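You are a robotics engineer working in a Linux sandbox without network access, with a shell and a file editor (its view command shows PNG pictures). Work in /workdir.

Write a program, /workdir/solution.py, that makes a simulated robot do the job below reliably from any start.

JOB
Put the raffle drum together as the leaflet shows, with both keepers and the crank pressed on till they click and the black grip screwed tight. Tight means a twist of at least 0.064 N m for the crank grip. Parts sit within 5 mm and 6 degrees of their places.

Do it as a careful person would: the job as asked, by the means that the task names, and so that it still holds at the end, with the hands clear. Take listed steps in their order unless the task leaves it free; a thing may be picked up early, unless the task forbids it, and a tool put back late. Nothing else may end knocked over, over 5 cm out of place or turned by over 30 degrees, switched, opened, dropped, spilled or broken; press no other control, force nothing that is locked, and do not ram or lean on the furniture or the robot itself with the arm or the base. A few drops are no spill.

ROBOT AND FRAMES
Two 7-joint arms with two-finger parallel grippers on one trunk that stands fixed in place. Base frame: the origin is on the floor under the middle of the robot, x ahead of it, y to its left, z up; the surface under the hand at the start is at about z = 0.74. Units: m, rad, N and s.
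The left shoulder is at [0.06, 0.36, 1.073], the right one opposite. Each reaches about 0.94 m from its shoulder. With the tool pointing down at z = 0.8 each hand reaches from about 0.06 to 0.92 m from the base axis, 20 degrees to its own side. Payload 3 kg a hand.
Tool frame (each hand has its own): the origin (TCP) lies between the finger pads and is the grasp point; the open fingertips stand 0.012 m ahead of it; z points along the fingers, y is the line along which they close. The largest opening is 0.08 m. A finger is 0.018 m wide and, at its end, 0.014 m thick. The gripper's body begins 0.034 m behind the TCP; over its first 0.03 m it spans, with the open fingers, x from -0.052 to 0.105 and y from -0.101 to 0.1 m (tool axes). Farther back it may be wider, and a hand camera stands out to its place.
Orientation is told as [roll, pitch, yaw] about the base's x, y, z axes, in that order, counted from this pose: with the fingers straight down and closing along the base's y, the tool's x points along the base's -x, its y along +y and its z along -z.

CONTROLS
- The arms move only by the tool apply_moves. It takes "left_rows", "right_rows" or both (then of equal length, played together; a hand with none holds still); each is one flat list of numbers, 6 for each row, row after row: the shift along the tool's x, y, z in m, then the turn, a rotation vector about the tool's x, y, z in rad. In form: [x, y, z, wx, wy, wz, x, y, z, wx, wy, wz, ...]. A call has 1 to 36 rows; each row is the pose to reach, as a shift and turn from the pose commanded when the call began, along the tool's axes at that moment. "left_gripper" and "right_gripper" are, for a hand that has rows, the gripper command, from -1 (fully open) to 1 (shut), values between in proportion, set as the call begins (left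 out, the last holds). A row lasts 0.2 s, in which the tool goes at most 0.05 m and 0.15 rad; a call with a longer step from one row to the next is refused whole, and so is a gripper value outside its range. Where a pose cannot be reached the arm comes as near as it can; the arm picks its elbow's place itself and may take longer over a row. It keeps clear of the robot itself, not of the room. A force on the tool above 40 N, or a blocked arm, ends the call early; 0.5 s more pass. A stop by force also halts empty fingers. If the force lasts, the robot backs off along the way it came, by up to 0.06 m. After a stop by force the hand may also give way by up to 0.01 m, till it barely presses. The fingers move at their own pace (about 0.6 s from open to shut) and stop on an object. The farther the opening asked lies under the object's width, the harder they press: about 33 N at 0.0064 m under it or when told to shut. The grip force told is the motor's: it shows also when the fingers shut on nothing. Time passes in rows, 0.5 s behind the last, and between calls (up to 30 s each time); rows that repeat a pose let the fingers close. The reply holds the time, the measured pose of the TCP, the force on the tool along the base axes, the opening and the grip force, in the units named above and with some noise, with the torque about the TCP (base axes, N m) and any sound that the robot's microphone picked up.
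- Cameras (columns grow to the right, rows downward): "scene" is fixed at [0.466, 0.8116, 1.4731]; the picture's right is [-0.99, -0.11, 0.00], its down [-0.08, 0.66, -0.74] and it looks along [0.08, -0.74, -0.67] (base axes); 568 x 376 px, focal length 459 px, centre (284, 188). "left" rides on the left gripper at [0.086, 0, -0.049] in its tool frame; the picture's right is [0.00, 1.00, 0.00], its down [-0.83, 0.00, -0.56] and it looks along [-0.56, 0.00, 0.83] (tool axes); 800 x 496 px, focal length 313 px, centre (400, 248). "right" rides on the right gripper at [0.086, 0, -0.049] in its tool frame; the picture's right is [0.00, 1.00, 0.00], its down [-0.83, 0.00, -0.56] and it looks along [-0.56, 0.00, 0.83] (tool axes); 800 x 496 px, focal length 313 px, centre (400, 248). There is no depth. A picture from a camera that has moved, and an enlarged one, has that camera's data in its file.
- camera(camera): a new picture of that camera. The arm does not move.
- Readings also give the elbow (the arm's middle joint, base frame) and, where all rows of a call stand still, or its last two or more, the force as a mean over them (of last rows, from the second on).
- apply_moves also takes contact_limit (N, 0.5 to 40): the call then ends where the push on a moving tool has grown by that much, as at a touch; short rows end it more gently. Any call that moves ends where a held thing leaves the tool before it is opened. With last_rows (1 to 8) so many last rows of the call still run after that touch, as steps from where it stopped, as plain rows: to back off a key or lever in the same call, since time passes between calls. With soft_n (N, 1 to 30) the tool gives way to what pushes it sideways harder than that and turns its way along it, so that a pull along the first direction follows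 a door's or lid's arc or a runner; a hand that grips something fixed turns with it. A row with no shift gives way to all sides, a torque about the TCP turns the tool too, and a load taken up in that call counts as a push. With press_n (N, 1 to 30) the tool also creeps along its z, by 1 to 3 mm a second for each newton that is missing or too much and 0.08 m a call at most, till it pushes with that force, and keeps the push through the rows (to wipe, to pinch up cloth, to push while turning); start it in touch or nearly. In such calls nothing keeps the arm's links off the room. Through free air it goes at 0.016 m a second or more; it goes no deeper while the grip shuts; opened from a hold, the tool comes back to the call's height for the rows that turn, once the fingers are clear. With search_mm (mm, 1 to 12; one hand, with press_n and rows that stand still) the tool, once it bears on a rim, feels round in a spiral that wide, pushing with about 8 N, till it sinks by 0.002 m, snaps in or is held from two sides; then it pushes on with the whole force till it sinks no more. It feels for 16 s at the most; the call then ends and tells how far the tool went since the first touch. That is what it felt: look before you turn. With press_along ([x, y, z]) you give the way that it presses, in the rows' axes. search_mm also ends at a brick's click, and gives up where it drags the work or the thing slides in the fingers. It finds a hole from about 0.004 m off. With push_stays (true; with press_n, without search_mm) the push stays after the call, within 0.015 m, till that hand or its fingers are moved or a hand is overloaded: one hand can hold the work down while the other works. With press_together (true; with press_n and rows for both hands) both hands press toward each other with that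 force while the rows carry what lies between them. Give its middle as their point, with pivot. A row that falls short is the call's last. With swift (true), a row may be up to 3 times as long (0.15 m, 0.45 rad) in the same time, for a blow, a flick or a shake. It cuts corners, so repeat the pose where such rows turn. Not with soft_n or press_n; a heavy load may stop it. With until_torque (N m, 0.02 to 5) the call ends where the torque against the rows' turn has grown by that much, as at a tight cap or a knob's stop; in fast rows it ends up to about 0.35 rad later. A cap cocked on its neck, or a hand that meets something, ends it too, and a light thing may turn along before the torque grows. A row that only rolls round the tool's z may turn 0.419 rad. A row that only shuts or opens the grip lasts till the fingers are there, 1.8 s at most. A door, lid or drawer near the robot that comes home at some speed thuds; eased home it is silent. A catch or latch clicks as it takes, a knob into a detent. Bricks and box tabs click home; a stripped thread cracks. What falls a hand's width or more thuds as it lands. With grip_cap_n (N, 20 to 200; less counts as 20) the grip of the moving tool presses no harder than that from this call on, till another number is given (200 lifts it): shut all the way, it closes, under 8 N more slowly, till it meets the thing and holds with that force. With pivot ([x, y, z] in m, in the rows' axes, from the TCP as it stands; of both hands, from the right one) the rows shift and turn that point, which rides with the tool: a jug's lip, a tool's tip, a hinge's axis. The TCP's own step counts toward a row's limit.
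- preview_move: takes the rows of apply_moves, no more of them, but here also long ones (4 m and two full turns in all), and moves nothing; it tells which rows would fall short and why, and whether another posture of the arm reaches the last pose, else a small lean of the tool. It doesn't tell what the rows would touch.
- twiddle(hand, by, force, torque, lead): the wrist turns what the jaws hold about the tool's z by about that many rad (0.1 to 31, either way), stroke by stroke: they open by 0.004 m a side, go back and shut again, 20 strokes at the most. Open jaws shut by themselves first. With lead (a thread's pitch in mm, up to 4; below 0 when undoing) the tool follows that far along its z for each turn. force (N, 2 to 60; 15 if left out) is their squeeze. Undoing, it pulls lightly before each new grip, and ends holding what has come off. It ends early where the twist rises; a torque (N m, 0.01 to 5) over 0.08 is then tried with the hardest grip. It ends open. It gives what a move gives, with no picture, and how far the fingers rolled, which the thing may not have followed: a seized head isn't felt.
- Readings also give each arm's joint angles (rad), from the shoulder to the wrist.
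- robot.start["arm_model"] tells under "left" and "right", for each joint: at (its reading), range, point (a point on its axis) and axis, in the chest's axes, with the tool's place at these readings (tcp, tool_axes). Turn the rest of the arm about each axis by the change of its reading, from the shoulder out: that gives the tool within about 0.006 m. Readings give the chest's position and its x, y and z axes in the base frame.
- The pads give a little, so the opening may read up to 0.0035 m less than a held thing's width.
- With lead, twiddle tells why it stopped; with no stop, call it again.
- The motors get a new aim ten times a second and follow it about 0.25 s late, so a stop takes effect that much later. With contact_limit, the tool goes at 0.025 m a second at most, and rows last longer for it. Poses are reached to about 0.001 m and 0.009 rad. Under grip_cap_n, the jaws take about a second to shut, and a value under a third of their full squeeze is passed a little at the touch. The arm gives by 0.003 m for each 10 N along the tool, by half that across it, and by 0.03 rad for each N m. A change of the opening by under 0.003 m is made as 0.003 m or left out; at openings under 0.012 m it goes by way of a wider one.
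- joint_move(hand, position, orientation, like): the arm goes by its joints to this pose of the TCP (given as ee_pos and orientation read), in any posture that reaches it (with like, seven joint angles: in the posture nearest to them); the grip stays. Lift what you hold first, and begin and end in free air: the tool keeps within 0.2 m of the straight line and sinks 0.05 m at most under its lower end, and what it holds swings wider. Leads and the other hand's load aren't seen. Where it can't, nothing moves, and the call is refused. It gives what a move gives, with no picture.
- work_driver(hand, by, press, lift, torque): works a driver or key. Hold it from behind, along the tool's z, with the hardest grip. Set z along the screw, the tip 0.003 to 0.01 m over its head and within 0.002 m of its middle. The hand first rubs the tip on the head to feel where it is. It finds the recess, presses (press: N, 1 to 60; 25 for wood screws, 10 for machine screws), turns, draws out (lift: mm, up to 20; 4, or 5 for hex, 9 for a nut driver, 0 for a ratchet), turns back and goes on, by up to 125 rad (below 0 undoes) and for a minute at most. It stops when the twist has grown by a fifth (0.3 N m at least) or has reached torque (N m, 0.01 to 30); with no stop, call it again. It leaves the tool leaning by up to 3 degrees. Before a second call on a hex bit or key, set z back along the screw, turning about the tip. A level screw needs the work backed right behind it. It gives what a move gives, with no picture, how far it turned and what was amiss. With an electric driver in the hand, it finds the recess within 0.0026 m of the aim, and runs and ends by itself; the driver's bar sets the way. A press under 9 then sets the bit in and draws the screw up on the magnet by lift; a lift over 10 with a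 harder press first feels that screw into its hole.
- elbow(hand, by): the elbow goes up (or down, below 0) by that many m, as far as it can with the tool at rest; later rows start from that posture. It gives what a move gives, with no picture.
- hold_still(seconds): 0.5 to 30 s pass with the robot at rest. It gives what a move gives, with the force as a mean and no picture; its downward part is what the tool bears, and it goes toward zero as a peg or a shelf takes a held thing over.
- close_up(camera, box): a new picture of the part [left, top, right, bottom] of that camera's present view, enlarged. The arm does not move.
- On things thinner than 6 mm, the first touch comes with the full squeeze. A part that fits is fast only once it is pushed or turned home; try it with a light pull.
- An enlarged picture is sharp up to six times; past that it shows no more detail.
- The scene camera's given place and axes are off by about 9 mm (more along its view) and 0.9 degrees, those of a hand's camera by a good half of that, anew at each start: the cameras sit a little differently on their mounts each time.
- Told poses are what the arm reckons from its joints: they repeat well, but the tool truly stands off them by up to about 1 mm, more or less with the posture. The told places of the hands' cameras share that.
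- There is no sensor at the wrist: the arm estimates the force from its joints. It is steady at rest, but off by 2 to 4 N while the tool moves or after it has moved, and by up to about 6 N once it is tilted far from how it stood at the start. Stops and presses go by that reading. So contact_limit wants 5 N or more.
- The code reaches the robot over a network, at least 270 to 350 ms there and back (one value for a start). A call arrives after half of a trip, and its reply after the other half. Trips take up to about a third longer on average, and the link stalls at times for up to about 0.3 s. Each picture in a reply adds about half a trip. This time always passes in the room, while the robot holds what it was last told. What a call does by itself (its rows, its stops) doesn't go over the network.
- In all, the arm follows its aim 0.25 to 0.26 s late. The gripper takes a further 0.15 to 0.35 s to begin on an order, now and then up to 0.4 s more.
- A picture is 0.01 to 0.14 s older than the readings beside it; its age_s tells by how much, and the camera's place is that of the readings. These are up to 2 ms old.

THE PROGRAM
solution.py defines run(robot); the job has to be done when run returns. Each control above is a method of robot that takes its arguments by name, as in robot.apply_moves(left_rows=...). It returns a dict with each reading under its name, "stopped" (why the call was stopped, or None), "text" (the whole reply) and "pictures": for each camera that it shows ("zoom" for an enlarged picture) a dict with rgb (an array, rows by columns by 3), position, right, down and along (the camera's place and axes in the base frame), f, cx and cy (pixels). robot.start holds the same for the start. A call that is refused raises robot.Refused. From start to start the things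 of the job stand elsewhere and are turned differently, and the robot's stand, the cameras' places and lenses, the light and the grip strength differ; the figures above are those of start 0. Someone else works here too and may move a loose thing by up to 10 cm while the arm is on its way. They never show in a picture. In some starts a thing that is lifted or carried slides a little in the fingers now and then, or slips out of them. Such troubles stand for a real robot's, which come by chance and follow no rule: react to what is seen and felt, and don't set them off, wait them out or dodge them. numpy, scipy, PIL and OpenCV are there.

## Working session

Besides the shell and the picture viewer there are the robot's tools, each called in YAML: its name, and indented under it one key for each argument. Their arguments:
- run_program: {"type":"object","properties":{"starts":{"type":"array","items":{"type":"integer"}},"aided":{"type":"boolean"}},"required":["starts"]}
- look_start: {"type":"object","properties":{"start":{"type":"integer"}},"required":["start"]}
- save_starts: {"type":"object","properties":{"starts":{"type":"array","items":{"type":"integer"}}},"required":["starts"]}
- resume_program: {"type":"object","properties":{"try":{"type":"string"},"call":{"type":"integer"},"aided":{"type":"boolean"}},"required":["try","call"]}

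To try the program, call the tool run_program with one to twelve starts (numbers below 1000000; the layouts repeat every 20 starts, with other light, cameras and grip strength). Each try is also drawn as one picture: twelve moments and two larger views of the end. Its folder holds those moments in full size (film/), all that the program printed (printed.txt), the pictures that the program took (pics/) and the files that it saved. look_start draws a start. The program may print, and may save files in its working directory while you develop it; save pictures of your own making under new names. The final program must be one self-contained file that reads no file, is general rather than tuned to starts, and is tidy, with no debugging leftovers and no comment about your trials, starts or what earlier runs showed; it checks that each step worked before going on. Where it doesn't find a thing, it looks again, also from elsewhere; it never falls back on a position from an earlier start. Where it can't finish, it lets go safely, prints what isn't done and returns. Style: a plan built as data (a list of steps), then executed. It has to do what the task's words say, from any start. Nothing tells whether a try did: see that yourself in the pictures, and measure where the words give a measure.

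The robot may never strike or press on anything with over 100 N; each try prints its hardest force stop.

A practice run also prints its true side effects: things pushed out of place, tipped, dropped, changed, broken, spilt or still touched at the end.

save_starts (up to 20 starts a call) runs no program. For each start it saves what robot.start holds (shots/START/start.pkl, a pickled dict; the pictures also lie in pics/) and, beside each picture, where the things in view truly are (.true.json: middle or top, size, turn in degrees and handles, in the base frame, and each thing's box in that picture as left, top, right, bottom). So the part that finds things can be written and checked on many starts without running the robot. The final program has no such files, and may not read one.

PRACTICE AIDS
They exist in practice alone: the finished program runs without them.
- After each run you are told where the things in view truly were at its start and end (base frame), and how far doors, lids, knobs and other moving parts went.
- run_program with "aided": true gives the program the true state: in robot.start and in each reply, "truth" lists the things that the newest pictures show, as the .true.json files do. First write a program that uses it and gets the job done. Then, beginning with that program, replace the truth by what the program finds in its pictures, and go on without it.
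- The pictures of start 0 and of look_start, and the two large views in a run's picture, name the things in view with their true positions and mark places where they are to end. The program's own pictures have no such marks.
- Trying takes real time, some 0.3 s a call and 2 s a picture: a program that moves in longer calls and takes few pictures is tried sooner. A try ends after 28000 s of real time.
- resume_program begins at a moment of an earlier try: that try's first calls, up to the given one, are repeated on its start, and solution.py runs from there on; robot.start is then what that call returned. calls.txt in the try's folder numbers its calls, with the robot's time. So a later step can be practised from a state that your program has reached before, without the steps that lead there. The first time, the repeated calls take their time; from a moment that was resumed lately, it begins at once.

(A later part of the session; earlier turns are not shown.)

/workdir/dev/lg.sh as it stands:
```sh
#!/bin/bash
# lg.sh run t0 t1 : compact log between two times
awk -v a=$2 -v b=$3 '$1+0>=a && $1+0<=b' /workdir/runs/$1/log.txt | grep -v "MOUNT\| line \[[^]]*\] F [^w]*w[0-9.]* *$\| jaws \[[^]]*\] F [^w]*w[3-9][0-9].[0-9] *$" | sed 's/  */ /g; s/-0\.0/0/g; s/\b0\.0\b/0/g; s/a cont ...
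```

run_program:
  starts: [280,281,282,284,285,286,287,288,289,294,295,296]

```text
start 280: the program ran to its end; ended at 870 s after 431 calls; force stops 0; side effects: none; picture: runs/039_start280/film.png
truly, at the start (base frame, m): raffle base middle [0.691, 0.147, 0.753], turned -84.0 degrees; forked post middle [0.702, -0.063, 0.746], turned -2.0 degrees; forked post middle [0.704, -0.141, 0.746], turned 4.0 degrees; ticket drum middle [0.76, 0.396, 0.795], turned -171.0 degrees; raffle sign middle [0.552, 0.244, 0.768], turned -79.0 degrees; brass keeper middle [0.488, 0.117, 0.748], turned -15.0 degrees; brass keeper middle [0.49, 0.349, 0.748], turned 8.0 degrees; drum crank middle [0.539, 0.004, 0.75], turned 87.0 degrees; crank grip middle [0.487, 0.04, 0.752], turned 25.0 degrees; sign rest middle [0.552, 0.244, 0.747], turned -79.0 degrees; number card middle [0.506, 0.601, 0.754], turned -92.0 degrees; number card middle [0.588, 0.601, 0.754], turned -89.0 degrees; card rest middle [0.629, 0.635, 0.746], turned -90.0 degrees
truly, at the end (base frame, m): raffle base middle [0.691, 0.147, 0.753], turned -84.0 degrees; forked post middle [0.691, 0.24, 0.818], turned 96.0 degrees; forked post middle [0.712, 0.057, 0.818], turned 96.0 degrees; ticket drum middle [0.702, 0.141, 0.866], turned -179.0 degrees; raffle sign middle [0.634, 0.141, 0.78], turned -84.0 degrees; brass keeper middle [0.691, 0.24, 0.887], turned -84.0 degrees; brass keeper middle [0.712, 0.057, 0.887], turned -84.0 degrees; drum crank middle [0.714, 0.037, 0.839], turned 10.0 degrees; crank grip middle [0.717, 0.018, 0.811], turned 7.0 degrees; number card middle [0.506, 0.601, 0.754], turned -92.0 degrees; number card middle [0.506, 0.669, 0.754], turned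 -90.0 degrees; number card middle [0.588, 0.601, 0.754], turned -89.0 degrees
The raffle drum is put together.

start 281: the program ran to its end; ended at 1515 s after 738 calls; force stops 0; side effects: raffle grip on the floor; picture: runs/039_start281/film.png
truly, at the start (base frame, m): raffle base middle [0.518, 0.022, 0.753], turned -90.0 degrees; forked post middle [0.576, -0.153, 0.746], turned 2.0 degrees; forked post middle [0.675, -0.262, 0.746], turned 6.0 degrees; ticket drum middle [0.546, 0.296, 0.795], turned 177.0 degrees; raffle sign middle [0.364, -0.052, 0.768], turned -78.0 degrees; brass keeper middle [0.388, 0.351, 0.748], turned -74.0 degrees; brass keeper middle [0.405, 0.166, 0.748], turned 127.0 degrees; drum crank middle [0.371, 0.095, 0.75], turned 144.0 degrees; crank grip middle [0.534, -0.241, 0.752], turned -127.0 degrees; sign rest middle [0.364, -0.052, 0.747], turned -78.0 degrees; leaflet middle [0.841, 0.03, 0.873], turned -94.0 degrees; number card middle [0.488, 0.501, 0.754], turned -89.0 degrees; heading card middle [0.595, 0.535, 0.754], turned -89.0 degrees; card rest middle [0.529, 0.535, 0.746], turned -90.0 degrees
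truly, at the end (base frame, m): raffle base middle [0.518, 0.025, 0.753], turned -90.0 degrees; forked post middle [0.528, -0.068, 0.818], turned -90.0 degrees; forked post middle [0.528, 0.118, 0.819], turned -90.0 degrees; ticket drum middle [0.528, 0.015, 0.866], turned -180.0 degrees; raffle sign middle [0.46, 0.025, 0.78], turned -90.0 degrees; brass keeper middle [0.528, -0.068, 0.887], turned -90.0 degrees; brass keeper middle [0.528, 0.119, 0.887], turned 90.0 degrees; drum crank middle [0.527, -0.09, 0.893], turned -178.0 degrees; number card middle [0.406, 0.501, 0.754], turned -92.0 degrees; number card middle [0.406, 0.569, 0.754], turned -90.0 degrees; number card middle [0.488, 0.501, 0.754], turned -89.0 degrees; number card middle [0.488, 0.569, 0.754], turned -88.0 degrees; card rest middle [0.529, 0.535, 0.746], turned -90.0 degrees; heading card middle [0.595, 0.535, 0.754], turned -89.0 degrees
Setback while trying to press the crank on till it clicks: the crank isn't where it was.
Setback while trying to press the crank on till it clicks: the crank slipped out of the fingers.
Setback while trying to start the grip on the crank's stud: the grip slipped out of the fingers.
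Setback while trying to start the grip on the crank's stud: found no way to get at the place of the grip.
Setback while trying to start the grip on the crank's stud: found no way to get at the place of the grip.
Setback while trying to start the grip on the crank's stud: found no way to get at the place of the grip.
Setback while trying to start the grip on the crank's stud: found no way to get at the place of the grip.
Setback while trying to start the grip on the crank's stud: found no way to get at the place of the grip.
Not done: start the grip on the crank's stud; screw the grip tight; let the crank hang down; check the drum with the hands clear.

start 282: the program ran to its end; ended at 902 s after 454 calls; force stops 0; side effects: none; picture: runs/039_start282/film.png
truly, at the start (base frame, m): raffle base middle [0.66, 0.047, 0.753], turned 82.0 degrees; forked post middle [0.749, -0.143, 0.746], turned 11.0 degrees; forked post middle [0.708, -0.24, 0.746], turned 7.0 degrees; ticket drum middle [0.679, 0.278, 0.795], turned 177.0 degrees; raffle sign middle [0.51, 0.015, 0.768], turned -105.0 degrees; brass keeper middle [0.442, 0.177, 0.748], turned 73.0 degrees; brass keeper middle [0.586, 0.387, 0.748], turned -153.0 degrees; drum crank middle [0.599, -0.149, 0.75], turned -48.0 degrees; crank grip middle [0.457, -0.115, 0.752], turned 16.0 degrees; sign rest middle [0.51, 0.015, 0.747], turned -105.0 degrees; number card middle [0.588, 0.501, 0.754], turned -89.0 degrees; number card middle [0.506, 0.501, 0.754], turned -92.0 degrees; card rest middle [0.629, 0.535, 0.746], turned -90.0 degrees
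truly, at the end (base frame, m): raffle base middle [0.659, 0.047, 0.753], turned 82.0 degrees; forked post middle [0.663, 0.139, 0.818], turned 82.0 degrees; forked post middle [0.636, -0.044, 0.819], turned 82.0 degrees; ticket drum middle [0.651, 0.054, 0.866], turned -14.0 degrees; raffle sign middle [0.717, 0.039, 0.78], turned -98.0 degrees; brass keeper middle [0.663, 0.14, 0.887], turned 82.0 degrees; brass keeper middle [0.636, -0.045, 0.887], turned 82.0 degrees; drum crank middle [0.666, 0.158, 0.839], turned -14.0 degrees; crank grip middle [0.669, 0.177, 0.811], turned 172.0 degrees; number card middle [0.506, 0.501, 0.754], turned -92.0 degrees; number card middle [0.506, 0.569, 0.754], turned -90.0 degrees; number card middle [0.588, 0.501, 0.754], turned -89.0 degrees; number card middle [0.588, 0.569, 0.754], turned -88.0 degrees
The raffle drum is put together.

start 284: the program ran to its end; ended at 1557 s after 750 calls; force stops 0; side effects: none; picture: runs/039_start284/film.png
truly, at the start (base frame, m): raffle base middle [0.719, 0.033, 0.753], turned -41.0 degrees; forked post middle [0.739, -0.152, 0.746], turned -3.0 degrees; forked post middle [0.753, -0.233, 0.746], turned 7.0 degrees; ticket drum middle [0.731, 0.306, 0.795], turned -150.0 degrees; raffle sign middle [0.524, 0.086, 0.768], turned -118.0 degrees; brass keeper middle [0.51, 0.254, 0.748], turned 131.0 degrees; brass keeper middle [0.533, 0.199, 0.748], turned 59.0 degrees; drum crank middle [0.587, -0.215, 0.75], turned 100.0 degrees; crank grip middle [0.53, -0.171, 0.752], turned -58.0 degrees; sign rest middle [0.524, 0.086, 0.747], turned -118.0 degrees; number card middle [0.556, 0.501, 0.754], turned -92.0 degrees; number card middle [0.638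, 0.501, 0.754], turned -89.0 degrees; number card middle [0.556, 0.569, 0.754], turned -90.0 degrees
truly, at the end (base frame, m): raffle base middle [0.71, 0.033, 0.753], turned -82.0 degrees; forked post middle [0.706, 0.126, 0.819], turned -82.0 degrees; forked post middle [0.733, -0.057, 0.818], turned 98.0 degrees; ticket drum middle [0.72, 0.028, 0.866], turned -180.0 degrees; raffle sign middle [0.652, 0.024, 0.78], turned -82.0 degrees; brass keeper middle [0.733, -0.057, 0.887], turned -82.0 degrees; brass keeper middle [0.706, 0.126, 0.887], turned 98.0 degrees; drum crank middle [0.735, -0.076, 0.839], turned 36.0 degrees; crank grip middle [0.738, -0.095, 0.811], turned 8.0 degrees; number card middle [0.556, 0.501, 0.754], turned -92.0 degrees; number card middle [0.556, 0.569, 0.754], turned -90.0 degrees
Setback while trying to stand both posts in the base: the post slipped out of the fingers.
Setback while trying to start the grip on the crank's stud: the grip slipped out of the fingers.
Setback while trying to start the grip on the crank's stud: the crank isn't where it was.
The raffle drum is put together.

start 285: the program ran to its end; ended at 1995 s after 945 calls; force stops 0; side effects: none; picture: runs/039_start285/film.png
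truly, at the start (base frame, m): raffle base middle [0.58, -0.018, 0.753], turned 3.0 degrees; forked post middle [0.595, -0.195, 0.746], turned 13.0 degrees; forked post middle [0.639, -0.292, 0.746], turned -5.0 degrees; ticket drum middle [0.631, 0.237, 0.795], turned -157.0 degrees; raffle sign middle [0.399, 0.037, 0.768], turned -95.0 degrees; brass keeper middle [0.37, 0.317, 0.748], turned -32.0 degrees; brass keeper middle [0.389, 0.184, 0.748], turned 130.0 degrees; drum crank middle [0.438, -0.164, 0.75], turned 146.0 degrees; crank grip middle [0.453, -0.241, 0.752], turned -156.0 degrees; sign rest middle [0.399, 0.037, 0.747], turned -95.0 degrees; leaflet middle [0.877, 0.054, 0.873], turned -89.0 degrees; number card middle [0.488, 0.451, 0.754], turned -89.0 degrees; heading card middle [0.595, 0.485, 0.754], turned -89.0 degrees; number card middle [0.406, 0.451, 0.754], turned -92.0 degrees; card rest middle [0.529, 0.485, 0.746], turned -90.0 degrees; number card middle [0.488, 0.519, 0.754], turned -88.0 degrees
truly, at the end (base frame, m): raffle base middle [0.552, -0.021, 0.753], turned 58.0 degrees; forked post middle [0.496, -0.094, 0.818], turned -122.0 degrees; forked post middle [0.593, 0.062, 0.818], turned -122.0 degrees; ticket drum middle [0.548, -0.009, 0.866], turned 149.0 degrees; raffle sign middle [0.601, -0.052, 0.78], turned 58.0 degrees; brass keeper middle [0.593, 0.062, 0.887], turned -122.0 degrees; brass keeper middle [0.495, -0.094, 0.887], turned -122.0 degrees; drum crank middle [0.604, 0.08, 0.839], turned 149.0 degrees; crank grip middle [0.613, 0.097, 0.811], turned -32.0 degrees; number card middle [0.406, 0.519, 0.754], turned -90.0 degrees; number card middle [0.406, 0.451, 0.754], turned -92.0 degrees; number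 card middle [0.488, 0.519, 0.754], turned -88.0 degrees; number card middle [0.488, 0.451, 0.754], turned -89.0 degrees; card rest middle [0.529, 0.485, 0.746], turned -90.0 degrees; heading card middle [0.595, 0.485, 0.754], turned -89.0 degrees
Setback while trying to stand both posts in the base: the post slipped out of the fingers.
Setback while trying to stand both posts in the base: the post slipped out of the fingers.
Setback while trying to press the crank on till it clicks: the crank slipped out of the fingers.
Setback while trying to press the crank on till it clicks: the crank slipped out of the fingers.
Setback while trying to press the crank on till it clicks: the crank slipped out of the fingers.
The raffle drum is put together.

start 286: the program ran to its end; ended at 1922 s after 937 calls; force stops 0; side effects: none; picture: runs/039_start286/film.png
truly, at the start (base frame, m): raffle base middle [0.708, 0.036, 0.753], turned -4.0 degrees; forked post middle [0.68, -0.197, 0.746], turned 0.0 degrees; forked post middle [0.811, -0.298, 0.746], turned -11.0 degrees; ticket drum middle [0.645, 0.242, 0.795], turned -180.0 degrees; raffle sign middle [0.541, -0.063, 0.768], turned -88.0 degrees; brass keeper middle [0.673, 0.371, 0.748], turned -81.0 degrees; brass keeper middle [0.531, 0.1, 0.748], turned -7.0 degrees; drum crank middle [0.54, -0.227, 0.75], turned -115.0 degrees; crank grip middle [0.635, -0.317, 0.752], turned -108.0 degrees; sign rest middle [0.541, -0.063, 0.747], turned -88.0 degrees
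truly, at the end (base frame, m): raffle base middle [0.744, 0.047, 0.753], turned 80.0 degrees; forked post middle [0.718, -0.042, 0.818], turned 80.0 degrees; forked post middle [0.751, 0.139, 0.818], turned 80.0 degrees; ticket drum middle [0.735, 0.056, 0.866], turned -11.0 degrees; raffle sign middle [0.801, 0.036, 0.78], turned -100.0 degrees; brass keeper middle [0.751, 0.139, 0.887], turned -100.0 degrees; brass keeper middle [0.718, -0.042, 0.887], turned -101.0 degrees; drum crank middle [0.754, 0.16, 0.839], turned -12.0 degrees; crank grip middle [0.758, 0.178, 0.811], turned -10.0 degrees; number card middle [0.556, 0.519, 0.754], turned -90.0 degrees; number card middle [0.556, 0.451, 0.754], turned -92.0 degrees
Setback while trying to press the crank on till it clicks: the crank isn't where it was.
Setback while trying to start the grip on the crank's stud: the grip isn't where it was.
Setback while trying to check the drum with the hands clear: the sign isn't in its place.
Setback while trying to check the drum with the hands clear: the sign isn't in its place.
Setback while trying to check the drum with the hands clear: the sign isn't in its place.
Setback while trying to check the drum with the hands clear: the sign isn't in its place.
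Setback while trying to check the drum with the hands clear: the sign isn't in its place.
Setback while trying to check the drum with the hands clear: the sign isn't in its place.
Not done: check the drum with the hands clear.

start 287: the program ran to its end; ended at 1415 s after 653 calls; force stops 0; side effects: none; picture: runs/039_start287/film.png
truly, at the start (base frame, m): raffle base middle [0.578, 0.103, 0.753], turned 95.0 degrees; forked post middle [0.483, -0.074, 0.746], turned 3.0 degrees; forked post middle [0.657, -0.178, 0.746], turned 9.0 degrees; ticket drum middle [0.529, 0.368, 0.795], turned -163.0 degrees; raffle sign middle [0.431, 0.132, 0.768], turned -114.0 degrees; brass keeper middle [0.353, 0.136, 0.748], turned 63.0 degrees; brass keeper middle [0.436, 0.244, 0.748], turned 71.0 degrees; drum crank middle [0.343, -0.118, 0.75], turned 114.0 degrees; crank grip middle [0.379, 0.034, 0.752], turned -8.0 degrees; leaflet middle [0.801, 0.166, 0.873], turned -93.0 degrees; sign rest middle [0.431, 0.132, 0.747], turned -114.0 degrees; heading card middle [0.545, 0.585, 0.754], turned -89.0 degrees; number card middle [0.438, 0.551, 0.754], turned -89.0 degrees; card rest middle [0.479, 0.585, 0.746], turned -90.0 degrees
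truly, at the end (base frame, m): raffle base middle [0.58, 0.073, 0.753], turned 84.0 degrees; forked post middle [0.561, -0.017, 0.818], turned 84.0 degrees; forked post middle [0.58, 0.166, 0.818], turned 84.0 degrees; ticket drum middle [0.572, 0.082, 0.866], turned -7.0 degrees; raffle sign middle [0.638, 0.067, 0.78], turned -96.0 degrees; brass keeper middle [0.561, -0.017, 0.887], turned -96.0 degrees; brass keeper middle [0.58, 0.166, 0.887], turned 84.0 degrees; drum crank middle [0.583, 0.186, 0.839], turned -7.0 degrees; crank grip middle [0.586, 0.205, 0.811], turned -6.0 degrees; number card middle [0.356, 0.551, 0.754], turned -92.0 degrees; number card middle [0.438, 0.551, 0.754], turned -89.0 degrees; number card middle [0.356, 0.619, 0.754], turned -90.0 degrees; number card middle [0.438, 0.619, 0.754], turned -88.0 degrees; card rest middle [0.479, 0.585, 0.746], turned -90.0 degrees; heading card middle [0.545, 0.585, 0.754], turned -89.0 degrees
Setback while trying to press both keepers on till they click: the left arm refused a move.
Setback while trying to press both keepers on till they click: the keeper slipped out of the fingers.
Setback while trying to find the parts: the left arm was stopped: stopped (left hand): the held thing left the tool; the commanded pose is now the measured one.
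Setback while trying to start the grip on the crank's stud: the grip slipped out of the fingers.
Setback while trying to start the grip on the crank's stud: the grip slipped out of the fingers.
Setback while trying to find the parts: the right arm was stopped: stopped (right hand): the held thing left the tool; the commanded pose is now the measured one.
The raffle drum is put together.

start 288: the program ran to its end; ended at 1666 s after 825 calls; force stops 0; side effects: none; picture: runs/039_start288/film.png
truly, at the start (base frame, m): raffle base middle [0.724, 0.052, 0.753], turned -34.0 degrees; forked post middle [0.724, -0.141, 0.746], turned -3.0 degrees; forked post middle [0.739, -0.241, 0.746], turned 1.0 degrees; ticket drum middle [0.721, 0.281, 0.795], turned -176.0 degrees; raffle sign middle [0.52, -0.017, 0.768], turned -97.0 degrees; brass keeper middle [0.556, 0.419, 0.748], turned 43.0 degrees; brass keeper middle [0.514, 0.238, 0.748], turned -107.0 degrees; drum crank middle [0.545, -0.179, 0.75], turned 85.0 degrees; crank grip middle [0.882, -0.293, 0.752], turned 39.0 degrees; sign rest middle [0.52, -0.017, 0.747], turned -97.0 degrees; number card middle [0.638, 0.501, 0.754], turned -89.0 degrees; number card middle [0.556, 0.501, 0.754], turned -92.0 degrees
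truly, at the end (base frame, m): raffle base middle [0.774, 0.075, 0.753], turned -85.0 degrees; forked post middle [0.775, 0.169, 0.819], turned -85.0 degrees; forked post middle [0.792, -0.016, 0.818], turned 95.0 degrees; ticket drum middle [0.784, 0.07, 0.866], turned -178.0 degrees; raffle sign middle [0.717, 0.07, 0.78], turned -85.0 degrees; brass keeper middle [0.792, -0.016, 0.887], turned 96.0 degrees; brass keeper middle [0.775, 0.169, 0.887], turned -85.0 degrees; drum crank middle [0.794, -0.035, 0.839], turned 133.0 degrees; crank grip middle [0.796, -0.054, 0.811], turned 5.0 degrees; number card middle [0.556, 0.501, 0.754], turned -92.0 degrees; number card middle [0.556, 0.569, 0.754], turned -90.0 degrees
Setback while trying to press the crank on till it clicks: found no way to bring the crank to its place.
Setback while trying to start the grip on the crank's stud: the left arm fell short of its aim.
The raffle drum is put together.

start 289: the program ran to its end; ended at 1059 s after 519 calls; force stops 0; side effects: none; picture: runs/039_start289/film.png
truly, at the start (base frame, m): raffle base middle [0.511, 0.103, 0.753], turned -70.0 degrees; forked post middle [0.56, -0.097, 0.746], turned -11.0 degrees; forked post middle [0.459, -0.2, 0.746], turned -2.0 degrees; ticket drum middle [0.536, 0.34, 0.795], turned 179.0 degrees; raffle sign middle [0.355, 0.107, 0.768], turned -87.0 degrees; brass keeper middle [0.398, 0.385, 0.748], turned -2.0 degrees; brass keeper middle [0.368, 0.249, 0.748], turned 166.0 degrees; drum crank middle [0.337, -0.044, 0.75], turned -179.0 degrees; crank grip middle [0.309, -0.144, 0.752], turned 116.0 degrees; sign rest middle [0.355, 0.107, 0.747], turned -87.0 degrees; leaflet middle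 [0.779, 0.015, 0.873], turned -97.0 degrees; number card middle [0.438, 0.551, 0.754], turned -89.0 degrees; heading card middle [0.545, 0.585, 0.754], turned -89.0 degrees; card rest middle [0.479, 0.585, 0.746], turned -90.0 degrees; number card middle [0.356, 0.551, 0.754], turned -92.0 degrees; number card middle [0.438, 0.619, 0.754], turned -88.0 degrees
truly, at the end (base frame, m): raffle base middle [0.503, 0.103, 0.753], turned -85.0 degrees; forked post middle [0.522, 0.013, 0.818], turned -85.0 degrees; forked post middle [0.506, 0.196, 0.818], turned 95.0 degrees; ticket drum middle [0.514, 0.095, 0.866], turned -177.0 degrees; raffle sign middle [0.445, 0.098, 0.78], turned -85.0 degrees; brass keeper middle [0.506, 0.196, 0.887], turned 95.0 degrees; brass keeper middle [0.522, 0.013, 0.887], turned -85.0 degrees; drum crank middle [0.523, -0.009, 0.839], turned -178.0 degrees; crank grip middle [0.524, -0.029, 0.811], turned 5.0 degrees; number card middle [0.356, 0.551, 0.754], turned -92.0 degrees; number card middle [0.438, 0.551, 0.754], turned -89.0 degrees; number card middle [0.356, 0.619, 0.754], turned -90.0 degrees; number card middle [0.438, 0.619, 0.754], turned -88.0 degrees; card rest middle [0.479, 0.585, 0.746], turned -90.0 degrees; heading card middle [0.545, 0.585, 0.754], turned -89.0 degrees
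The raffle drum is put together.

start 294: the program ran to its end; ended at 1886 s after 706 calls; force stops 0; side effects: none; picture: runs/039_start294/film.png
truly, at the start (base frame, m): raffle base middle [0.631, 0.12, 0.753], turned 21.0 degrees; forked post middle [0.698, -0.087, 0.746], turned 9.0 degrees; forked post middle [0.547, -0.202, 0.746], turned -6.0 degrees; ticket drum middle [0.664, 0.347, 0.795], turned 167.0 degrees; raffle sign middle [0.429, 0.194, 0.768], turned -89.0 degrees; brass keeper middle [0.476, 0.312, 0.748], turned 177.0 degrees; brass keeper middle [0.433, 0.065, 0.748], turned -157.0 degrees; drum crank middle [0.502, -0.107, 0.75], turned -165.0 degrees; crank grip middle [0.415, -0.219, 0.752], turned 179.0 degrees; sign rest middle [0.429, 0.194, 0.747], turned -89.0 degrees; number card middle [0.538, 0.551, 0.754], turned -89.0 degrees; number card middle [0.456, 0.551, 0.754], turned -92.0 degrees; heading card middle [0.645, 0.585, 0.754], turned -89.0 degrees; card rest middle [0.579, 0.585, 0.746], turned -90.0 degrees; number card middle [0.538, 0.619, 0.754], turned -88.0 degrees; number card middle [0.456, 0.619, 0.754], turned -90.0 degrees
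truly, at the end (base frame, m): raffle base middle [0.631, 0.12, 0.753], turned 21.0 degrees; forked post middle [0.714, 0.162, 0.818], turned 21.0 degrees; forked post middle [0.775, -0.139, 0.762], turned 55.0 degrees; ticket drum middle [0.664, 0.347, 0.795], turned 167.0 degrees; raffle sign middle [0.429, 0.194, 0.768], turned -89.0 degrees; brass keeper middle [0.476, 0.312, 0.748], turned 177.0 degrees; brass keeper middle [0.433, 0.065, 0.748], turned -157.0 degrees; drum crank middle [0.502, -0.107, 0.75], turned -165.0 degrees; crank grip middle [0.415, -0.223, 0.752], turned -112.0 degrees; number card middle [0.456, 0.551, 0.754], turned -92.0 degrees; number card middle [0.456, 0.619, 0.754], turned -90.0 degrees; number card middle [0.538, 0.551, 0.754], turned -89.0 degrees; number card middle [0.538, 0.619, 0.754], turned -88.0 degrees; card rest middle [0.579, 0.585, 0.746], turned -90.0 degrees
Setback while trying to stand both posts in the base: the post isn't where it was.
Setback while trying to stand both posts in the base: the post slipped out of the fingers.
Setback while trying to stand both posts in the base: the post slipped out of the fingers.
Setback while trying to stand both posts in the base: can't find the post.
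Setback while trying to stand both posts in the base: can't find the post.
Setback while trying to stand both posts in the base: can't find the post.
Not done: stand both posts in the base; set the sign in its slot; lay the drum in the forks; press both keepers on till they click; see which side of the drum the hatch is on; press the crank on till it clicks; start the grip on the crank's stud; screw the grip tight; let the crank hang down; check the drum with the hands clear.

start 295: the program ran to its end; ended at 1340 s after 634 calls; force stops 0; side effects: none; picture: runs/039_start295/film.png
truly, at the start (base frame, m): raffle base middle [0.679, 0.019, 0.753], turned 165.0 degrees; forked post middle [0.74, -0.147, 0.746], turned -2.0 degrees; forked post middle [0.778, -0.281, 0.746], turned 19.0 degrees; ticket drum middle [0.619, 0.261, 0.795], turned 168.0 degrees; raffle sign middle [0.484, -0.08, 0.768], turned -109.0 degrees; brass keeper middle [0.452, 0.04, 0.748], turned -141.0 degrees; brass keeper middle [0.442, 0.198, 0.748], turned -97.0 degrees; drum crank middle [0.617, -0.299, 0.75], turned 39.0 degrees; crank grip middle [0.555, -0.161, 0.752], turned -153.0 degrees; sign rest middle [0.484, -0.08, 0.747], turned -109.0 degrees; number card middle [0.588, 0.451, 0.754], turned -89.0 degrees; number card middle [0.506, 0.451, 0.754], turned -92.0 degrees; card rest middle [0.629, 0.485, 0.746], turned -90.0 degrees; heading card middle [0.695, 0.485, 0.754], turned -89.0 degrees
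truly, at the end (base frame, m): raffle base middle [0.681, 0.023, 0.753], turned 140.0 degrees; forked post middle [0.605, 0.075, 0.818], turned 140.0 degrees; forked post middle [0.746, -0.043, 0.818], turned 140.0 degrees; ticket drum middle [0.669, 0.022, 0.866], turned 49.0 degrees; raffle sign middle [0.719, 0.068, 0.78], turned 140.0 degrees; brass keeper middle [0.605, 0.075, 0.887], turned -40.0 degrees; brass keeper middle [0.746, -0.043, 0.887], turned 140.0 degrees; drum crank middle [0.589, 0.089, 0.839], turned 49.0 degrees; crank grip middle [0.574, 0.102, 0.811], turned -132.0 degrees; number card middle [0.506, 0.519, 0.754], turned -90.0 degrees; number card middle [0.506, 0.451, 0.754], turned -92.0 degrees; number card middle [0.588, 0.519, 0.754], turned -88.0 degrees; number card middle [0.588, 0.451, 0.754], turned -89.0 degrees
Setback while trying to stand both posts in the base: the post isn't where it was.
Setback while trying to lay the drum in the forks: the drum slipped out of the fingers.
Setback while trying to screw the grip tight: found no way to move the right arm.
The raffle drum is put together.

start 296: the program ran to its end; ended at 998 s after 474 calls; force stops 0; side effects: none; picture: runs/039_start296/film.png
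truly, at the start (base frame, m): raffle base middle [0.557, -0.016, 0.753], turned -65.0 degrees; forked post middle [0.532, -0.207, 0.746], turned 1.0 degrees; forked post middle [0.578, -0.31, 0.746], turned 10.0 degrees; ticket drum middle [0.451, 0.221, 0.795], turned 179.0 degrees; raffle sign middle [0.36, -0.052, 0.768], turned -93.0 degrees; brass keeper middle [0.384, 0.341, 0.748], turned -170.0 degrees; brass keeper middle [0.385, 0.061, 0.748], turned -119.0 degrees; drum crank middle [0.374, -0.235, 0.75], turned -17.0 degrees; crank grip middle [0.374, -0.151, 0.752], turned -167.0 degrees; leaflet middle [0.816, -0.013, 0.873], turned -95.0 degrees; sign rest middle [0.36, -0.052, 0.747], turned -93.0 degrees; heading card middle [0.545, 0.485, 0.754], turned -89.0 degrees
truly, at the end (base frame, m): raffle base middle [0.567, -0.017, 0.753], turned -79.0 degrees; forked post middle [0.595, -0.105, 0.818], turned -79.0 degrees; forked post middle [0.559, 0.075, 0.818], turned 101.0 degrees; ticket drum middle [0.579, -0.022, 0.866], turned 12.0 degrees; raffle sign middle [0.51, -0.028, 0.78], turned -79.0 degrees; brass keeper middle [0.559, 0.075, 0.887], turned 101.0 degrees; brass keeper middle [0.595, -0.105, 0.887], turned -79.0 degrees; drum crank middle [0.6, -0.125, 0.839], turned 12.0 degrees; crank grip middle [0.604, -0.144, 0.811], turned 11.0 degrees; number card middle [0.356, 0.519, 0.754], turned -90.0 degrees; number card middle [0.356, 0.451, 0.754], turned -92.0 degrees; number card middle [0.438, 0.519, 0.754], turned -88.0 degrees; number card middle [0.438, 0.451, 0.754], turned -89.0 degrees; card rest middle [0.479, 0.485, 0.746], turned -90.0 degrees; heading card middle [0.545, 0.485, 0.754], turned -89.0 degrees
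The raffle drum is put together.
```

```bash
cd /workdir && cp -r dev /tmp/dev39 && mkdir -p dev/bak39 && cp dev/m?_*.py dev/bak39/ && cat dev/bf.sh; W=150 dev/bf.sh 039_start281 "grip slipped" 22 | cut -c1-170
```

```text
#!/bin/bash
# bf.sh run pattern n : n log lines before the first match
grep -v "MOUNT\| line \[[^]]*\] F [^w]*w[0-9.]* *$" /workdir/runs/$1/log.txt | grep -m1 -B$3 "$2" | sed 's/  */ /g; s/-0\.0/0/g; s/\b0\.0\b/0/g; s/stopped in row.*changed.*/STOP/; s/Setback while trying to//' | cut -c1-${W:-130}
1158.6 . r touch [-0.4 0.2 -0.2 | 0 0.1 -0.2] F [0.4, -0.3, 0.1] w39.8 
1158.6 sight grip [108] 0.96/0.82 [0.9 0.5 -0.3 | 0.3 0 -0.1] 
1158.6 sight grip [107, 108] 0.77/0.88 [0.4 -0.2 0.1 | -0.2 -0.4 0] 
1160.3 . r touch [-0.5 0 0.3 | -0.1 0.1 0.2] F [1.8, -0.4, -0.4] w39.8 
1161.8 . r jaws [0.2 0.2 0.2 | -0.1 0 0] F [1.2, -0.8, -1.1] w23.8 
1163.2 . l jaws [0 -0.1 0.4 | 0.1 0 -0.2] F [0.3, -1.4, -1.3] w38.1 
1169.7 SEAT grip right g[0] c0.5 at[0.528, 092, 0.923]
1173.4 STEADY left grip
1174.8 . l jaws [0.3 0 0 | -0.2 0 -0.1] F [-0.3, -1.5, -1.3] w29.9 
1178.2 sight base [109] 0.91/0.11 [-2.1 0.1 0.1 | 0 0 -0.3] 
1178.2 sight drum [109] 0.86/0.92 [-3.6 -0.4 0.6 | 0.4 0 0.1] seat[-3.6 0.5 0.4 | -173.9 0.1 0]
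1185.5 . l touch [0.3 -0.2 -0.2 | 0 -0.1 -0.2] F [-0.6, -0.2, 1.8] w29.9 
1185.5 sight base [110] 0.94/0.10 [-1.1 0 0.1 | 0 0 -0.2] 
1185.5 sight drum [110] 0.90/0.72 [0.2 -0.1 0.4 | 1.4 0.1 0] seat[-3.5 0.7 0 | -172.5 0.1 -0.1]
1185.5 sight base [109, 110] 0.87/0.11 [-1.7 0.1 0.2 | 0 0 -0.2] 
1185.5 sight drum [109, 110] 0.85/0.92 [-0.2 0.3 -0.5 | 0.2 0 0.1] seat[-3.7 0.3 0.4 | -172.4 0.3 0]
1188.2 . l touch [-0.1 0 -0.2 | 0 0.2 0.4] F [2.4, -0.7, -0.1] w29.9 
1191.6 . l touch [-0.2 1.1 -10.3 | -0.5 0 0.2] F [1.9, -0.7, 2.5] w30.3 STOP
1193.2 sight base [111] 0.96/0.10 [-1.5 0.3 0 | 0 0 -0.1] 
1193.2 sight drum [111] 0.76/0.79 [-0.1 2.8 -0.4 | -4.7 0 -0.1] seat[-3.8 -2.5 0.4 | -177.1 0.1 -0.1]
1193.2 load grip 112 0.59 0.96 [-1.1 -0.1 1.4 | 0.2 -1.5 -0.3] vs grasp [-1.3 -0.1 1.2 | 0.2 -1.5 -0.3] SLID3
1216.5 . r line [0.2 -0.5 0.2 | 0 0.2 60.8] F [1.9, 1.2, -0.5] w0.0 stopped in row 21 (right hand): the held thing left the tool; the comm ['heard: th
1216.5 PRINT  start the grip on the crank's stud: the grip slipped out of the fingers.
```

```bash
cd /workdir && grep -n "Setback\|examine\|stock\|doubt" runs/039_start294/printed.txt | cut -c1-200 | head -50
```

```text
1:Setback while trying to stand both posts in the base: the post isn't where it was.
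2:Setback while trying to stand both posts in the base: the post slipped out of the fingers.
3:Setback while trying to stand both posts in the base: the post slipped out of the fingers.
4:Setback while trying to stand both posts in the base: can't find the post.
5:Setback while trying to stand both posts in the base: can't find the post.
6:Setback while trying to stand both posts in the base: can't find the post.
```

```bash
cd /workdir && W=190 dev/lg.sh 039_start281 1193 1330 | grep -v "sight" | head -30; ls runs/039_start281/film
```

```text
1193.2 load grip 112 0.59 0.96 [-1.1 -0.1 1.4 | 0.2 -1.5 -0.3] vs grasp [-1.3 -0.1 1.2 | 0.2 -1.5 -0.3] SLID3
1216.5 . r line [0.2 -0.5 0.2 | 0 0.2 60.8] F [1.9, 1.2, -0.5] w0.0 stopped in row 21 (right hand): the held thing left the tool; the comm ['heard: thud, thud, thud, thud'] 
1216.5 PRINT Setback while trying to start the grip on the crank's stud: the grip slipped out of the fingers.
1216.5 SURVEY
1217.5 . l jaws [-0.1 1.4 -5.3 | -0.3 -0.1 0] F [1.4, -0.8, 0.6] w30.3 ['heard: thud, thud, thud'] 
1257.8 roll [32.0, -163.0, -89.0, 46.0, -74.0, -134.0]
1257.8 on_a_seat grip 0.23 False
1257.8 search grip [] False
1296.0 roll [639.0, -362.0, -239.0, 35.0, -82.0, -282.0]
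1296.0 on_a_seat grip 0.22 False
1296.0 search grip [] False
00_0s.png
01_58s.png
02_107s.png
03_159s.png
04_221s.png
05_340s.png
06_472s.png
07_795s.png
08_929s.png
09_1087s.png
10_1345s.png
11_1515s.png
```

```bash
cd /workdir && cat dev/m4_arm.py dev/m9_main.py
```

```text
# ---------------------------------------------------------------- the arms

DOWN = pose(turn=np.diag([-1.0, 1, -1]))


class Setback(Exception):
    """A check has failed; the step may be tried again."""


class Slide(Setback):
    """A part has slid so far in the fingers that its moves have to be planned anew."""


class Kinematics:
    """An arm whose joints turn about z, y, z, y, z, y, z when it stands straight up."""

    AXES = (2, 1, 2, 1, 2, 1, 2)

    def __init__(self, model, chest):
        points, axes = np.array(model["point"] + [model["tcp"]]), unit(model["axis"])
        for i, angle in enumerate(model["at"]):
            R = Rotation.from_rotvec(-angle * axes[i]).as_matrix()
            points[i + 1:] = (points[i + 1:] - points[i]) @ R.T + points[i]
            axes[i + 1:] = axes[i + 1:] @ R.T
        self.signs = np.sign(axes[range(7), self.AXES])
        self.shoulder = points[0] + chest
        self.upper, self.fore, self.hand = (np.diff(points[[0, 3, 5, 7]], axis=0)) * (1, 0, 1)
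        self.low, self.high = np.array(model["range"]).T

    def attitudes(self, q):
        return list(itertools.accumulate(map(turns, self.AXES, np.moveaxis(q * self.signs, -1, 0)), np.matmul))

    def carry(self, Q, point):
        """Where a point that rides with the tool is in each of many postures."""
        R = self.attitudes(Q)
        return self.shoulder + R[2] @ self.upper + R[3] @ self.fore + R[5] @ self.hand + R[6] @ point

    def links(self, q):
        """The poses of elbow, wrist and tool."""
        R = self.attitudes(q)
        elbow = self.shoulder + R[2] @ self.upper
        wrist = elbow + R[3] @ self.fore
        return pose(elbow, R[3]), pose(wrist, R[4]), pose(wrist + R[5] @ self.hand, R[6])

    def tool(self, q):
        return self.links(q)[2]

    def balls(self, q):
        """Centres and radii of balls that enclose the arm behind the gripper."""
        elbow, wrist, tool = self.links(q)
        balls = [(elbow, (0, 0.035, 0), 0.075), (elbow, (0, -0.035, 0), 0.075)]
        balls += [(wrist, (0, 0, z), 0.062) for z in (-0.3, -0.22, 0)]
        balls += [(wrist, (0, side * y, z), r) for side in (-1, 1)
                  for y, z, r in ((0.075, 0, 0.055), (0.08, -0.07, 0.04), (0.06, -0.14, 0.04))]
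        balls += [(tool, (0, 0, z), 0.052) for z in (-0.13, -0.17, -0.21, -0.24)]
        balls += [(tool, (0.045, side * 0.045, -0.125), 0.03) for side in (-1, 1)]
        return np.array([(*apply(T, centre), radius) for T, centre, radius in balls])

    def leeway(self, q):
        """How far (rad) postures are from the joints' ends and from the stretched arm."""
        return np.minimum(np.minimum(q - self.low, self.high - q).min(-1), (q[..., 3] - 0.55) * 0.7)

    def postures(self, T, leeway=0.05):
        """Joint angles that put the tool at T, sampled over the last joint's range."""
        q7 = np.tile(np.arange(self.low[6], self.high[6], 0.02) * self.signs[6], 2)
        branch = np.repeat([1, -1], len(q7) // 2)
        R6 = T[:3, :3] @ turns(2, -q7)
        reach = T[:3, 3] - R6 @ self.hand - self.shoulder
        l1, l2 = np.linalg.norm(self.upper), np.linalg.norm(self.fore)
        with np.errstate(invalid="ignore"):
            bend = np.arccos((np.sum(reach ** 2, 1) - l1 ** 2 - l2 ** 2) / (2 * l1 * l2))
            q4 = bend + np.arctan2(*self.upper[::2]) - np.arctan2(*self.fore[::2])
            a = turns(1, -q4) @ self.upper + self.fore
            b = np.einsum("nji,nj->ni", R6, reach)
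            q6 = branch * np.arccos(a[:, 2] / np.hypot(b[:, 0], b[:, 2])) - np.arctan2(b[:, 0], b[:, 2])
        c = np.einsum("nij,nj->ni", turns(1, q6), b)
        q5 = np.arctan2(a[:, 1], a[:, 0]) - np.arctan2(c[:, 1], c[:, 0])
        R3 = R6 @ turns(1, -q6) @ turns(2, -q5) @ turns(1, -q4)
        q = np.vstack([np.c_[np.arctan2(s * R3[:, 1, 2], s * R3[:, 0, 2]), s * np.arccos(R3[:, 2, 2].clip(-1, 1)),
                             np.arctan2(s * R3[:, 2, 1], -s * R3[:, 2, 0]), q4, q5, q6, q7] for s in (1, -1)])
        q = q[~np.isnan(q).any(1)] * self.signs
        middle = (self.low + self.high) / 2
        q = wrap(q - middle) + middle
        return q[self.leeway(q) > leeway]

    def nearest(self, T, q, leeway=0.05):
        """The posture for T that the arm takes when it comes from q on a short way, or None."""
        Q = self.postures(T, leeway)
        distance = np.linalg.norm(Q - q, axis=1)
        if len(Q) and distance.min() < 0.5 + np.dot(gap(self.tool(q), T), (7, 1.5)):
            return Q[distance.argmin()]

    def easiest(self, T):
        Q = self.postures(T)
        return Q[self.strain(Q).argmin()]

    def strain(self, q):
        """A cost that favours postures with the elbow up and the joints far from their ends."""
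        return 0.25 / (self.leeway(q) + 0.05) + 0.6 * q[..., 2] ** 2 + 0.3 * q[..., 0] ** 2


class Arm:
    """One arm with its gripper and camera. It keeps count of the pose last commanded, since rows start there."""

    def __init__(self, robot, name, readings):
        self.robot, self.name, self.readings = robot, name, readings
        self.kin = Kinematics(readings["arm_model"][name], readings["chest position"])
        self.side = np.sign(self.kin.shoulder[1])
        self.parked = self.kin.easiest(pose((0.36, 0.5 * self.side, 1.12)) @ DOWN)
        self.aim, self.clicks = self.T, 0
        self.whole = self.fix = self.grasp = self.load = self.way_out = None

    def reading(self, name):
        return np.array(self.readings[f"{self.name}_{name}"])

    @property
    def T(self):
        return pose(self.reading("ee_pos"), Rotation.from_euler("xyz", self.reading("orientation")).as_matrix()) @ DOWN

    @property
    def q(self):
        return self.reading("joint angles")

    @property
    def width(self):
        return float(self.reading("width"))

    def resistance(self, way):
        return -self.reading("ft_force") @ way

    def call(self, control, **arguments):
        reply = control(**arguments)
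        self.readings.update(reply)
        self.clicks += "snap" in reply["text"]
        if reply["stopped"]:
            self.aim = self.T
        if self.load and self.width < self.grasp.width / 3:
            thing, self.load, self.grasp = self.load, None, None
            thing.lay(None)
            raise Setback(f"the {thing.kind.name} slipped out of the fingers")
        return reply

    def follow(self, poses, pace=25 * MM, touch=None):
        """Goes through the poses on straight lines. With `touch` (N), tells whether a touch ended it."""
        path = [self.aim]
        for T in poses:
            start = path[-1]
            count = int(np.ceil(max(*np.divide(gap(start, T), (pace, 0.085)), 1)))
            path += [blend(start, T, (i + 1) / count) for i in range(count)]
        options = {"contact_limit": touch} if touch else {}
        for first in range(1, len(path), 36):
            rows = [twist(inv(self.aim) @ T) for T in path[first:first + 36]]
            self.aim = path[first:first + 36][-1]
            stopped = self.call(self.robot.apply_moves, **{f"{self.name}_rows": np.ravel(rows).tolist()},
                                **options)["stopped"]
            if stopped and not touch:
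                raise Setback(f"the {self.name} arm was stopped: {stopped}")
            if stopped:
                return True
            if np.any(np.greater(gap(self.T, self.aim), (0.025, 0.12))):
                self.swing(self.q)
                raise Setback(f"the {self.name} arm fell short of its aim")
        return False

    def roll(self, angle):
        self.follow(rolling(self.aim, angle))

    def jaws(self, opening):
        command = float(np.clip(1 - opening / 0.04, -1, 1))
        self.call(self.robot.apply_moves, **{f"{self.name}_rows": [0.0] * 6, f"{self.name}_gripper": command})

    def swing(self, q):
        """Goes to a posture by the joints, in strides that the arm accepts."""
        stops = np.linspace(self.q, q, 4 * int(np.abs(q - self.q)[:6].max() / 0.9 + 1) + 1)
        while len(stops) > 1:
            stride = next((n for n in (4, 2, 3, 1, 5, 6, 8) if n < len(stops) and self.reaches(stops[n])), None)
            if stride is None:
                raise Setback(f"the {self.name} arm refused a move")
            stops = stops[stride:]

    def reaches(self, q):
        """Makes one move by the joints; tells whether it was accepted."""
        T = self.kin.tool(q)
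        R = (T @ DOWN)[:3, :3]
        yaw = heading(R[:, 0])
        R = turns(2, -yaw) @ R
        angles = np.array([np.arctan2(-R[1, 2], R[1, 1]), np.arctan2(-R[2, 0], R[0, 0]), yaw])
        before, self.aim = self.aim, T
        try:
            stopped = self.call(self.robot.joint_move, hand=self.name, position=T[:3, 3].tolist(),
                                orientation=angles.tolist(), like=q.tolist())["stopped"]
        except self.robot.Refused:
            self.aim = before
            return False
        if stopped:
            raise Setback(f"the {self.name} arm was stopped: {stopped}")
        return True

    def picture(self, points=None, zoom=4):
        """The camera's whole picture, or the part of it around some points, enlarged."""
        if points is not None:
            size = np.array(self.whole["rgb"].shape[1::-1])
            local = apply(inv(self.T @ MOUNT @ self.fix), points)
            pixels = (self.whole["f"] * local[:, :2] / np.maximum(local[:, 2:], 1e-3) + size / 2).clip(0, size)
            half = size / 2 * max(1 / zoom, *(np.ptp(pixels, axis=0) + 50) / size)
            if half[0] < 0.45 * size[0]:
                middle = ((pixels.min(0) + pixels.max(0)) / 2).clip(half, size - half)
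                part = np.r_[middle - half, middle + half].clip(0, np.r_[size, size]).tolist()
                return self.robot.close_up(camera=self.name, box=part)["pictures"]["zoom"]
        self.whole = self.robot.camera(camera=self.name)["pictures"][self.name]
        return self.whole

    def calibrate(self):
        """Finds how the camera sits on its mount; tells whether that worked."""
        self.jaws(0.08)
        self.fix, _ = locate_camera([self.picture()], np.eye(4), 4 * MM, steps=4)
        pads = [self.picture(apply(self.T, [(0, y, 0.002)]), zoom=5) for y in (-0.045, 0.045)]
        fix, score = locate_camera(pads, self.fix, 1 * MM)
        self.fix = fix if score > 0.8 else None
        return score > 0.8


# ---------------------------------------------------------------- the plan

@dataclass(eq=False)
class Step:
    text: str
    skill: object
    arguments: tuple = ()


PLAN = [
    Step("find the parts", Job.survey),
    Step("move parts that would be shut in away from the base", Job.clear_site),
    Step("stand both posts in the base", Job.mount, (MORTISE,)),
    Step("set the sign in its slot", Job.mount, (SLOT,)),
    Step("lay the drum in the forks", Job.mount, (FORKS,)),
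    Step("press both keepers on till they click", Job.mount, (FORK_TOP,)),
    Step("see which side of the drum the hatch is on", Job.find_hatch),
    Step("press the crank on till it clicks", Job.mount, (SQUARE,)),
    Step("start the grip on the crank's stud", Job.mount, (STUD,)),
    Step("screw the grip tight", Job.tighten),
    Step("let the crank hang down", Job.turn_crank, (HANGING,)),
    Step("check the drum with the hands clear", Job.inspect),
]
TRIES = 8


def run(robot):
    """Works through the plan. After a setback it looks round afresh and goes on with what isn't done."""
    job, setbacks, reached = Job(robot), [], 0
    while all(setbacks.count(step) < TRIES for step in PLAN):
        try:
            for number, step in enumerate(PLAN):
                reached = max(reached, number)
                step.skill(job, *step.arguments)
            print("The raffle drum is put together.")
            return
        except Exception as setback:  # whatever went wrong, the robot must not be left holding things
            print(f"Setback while trying to {step.text}: {setback}.")
            setbacks.append(step)
    for clear_up in (job.empty_hands, job.empty_hands, *(partial(job.park, arm) for arm in job.bench.arms)):
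        try:
            clear_up()
        except Exception as setback:
            print(f"Setback while letting go: {setback}.")
    print("Not done: " + "; ".join(step.text for step in PLAN[reached:]) + ".")
```

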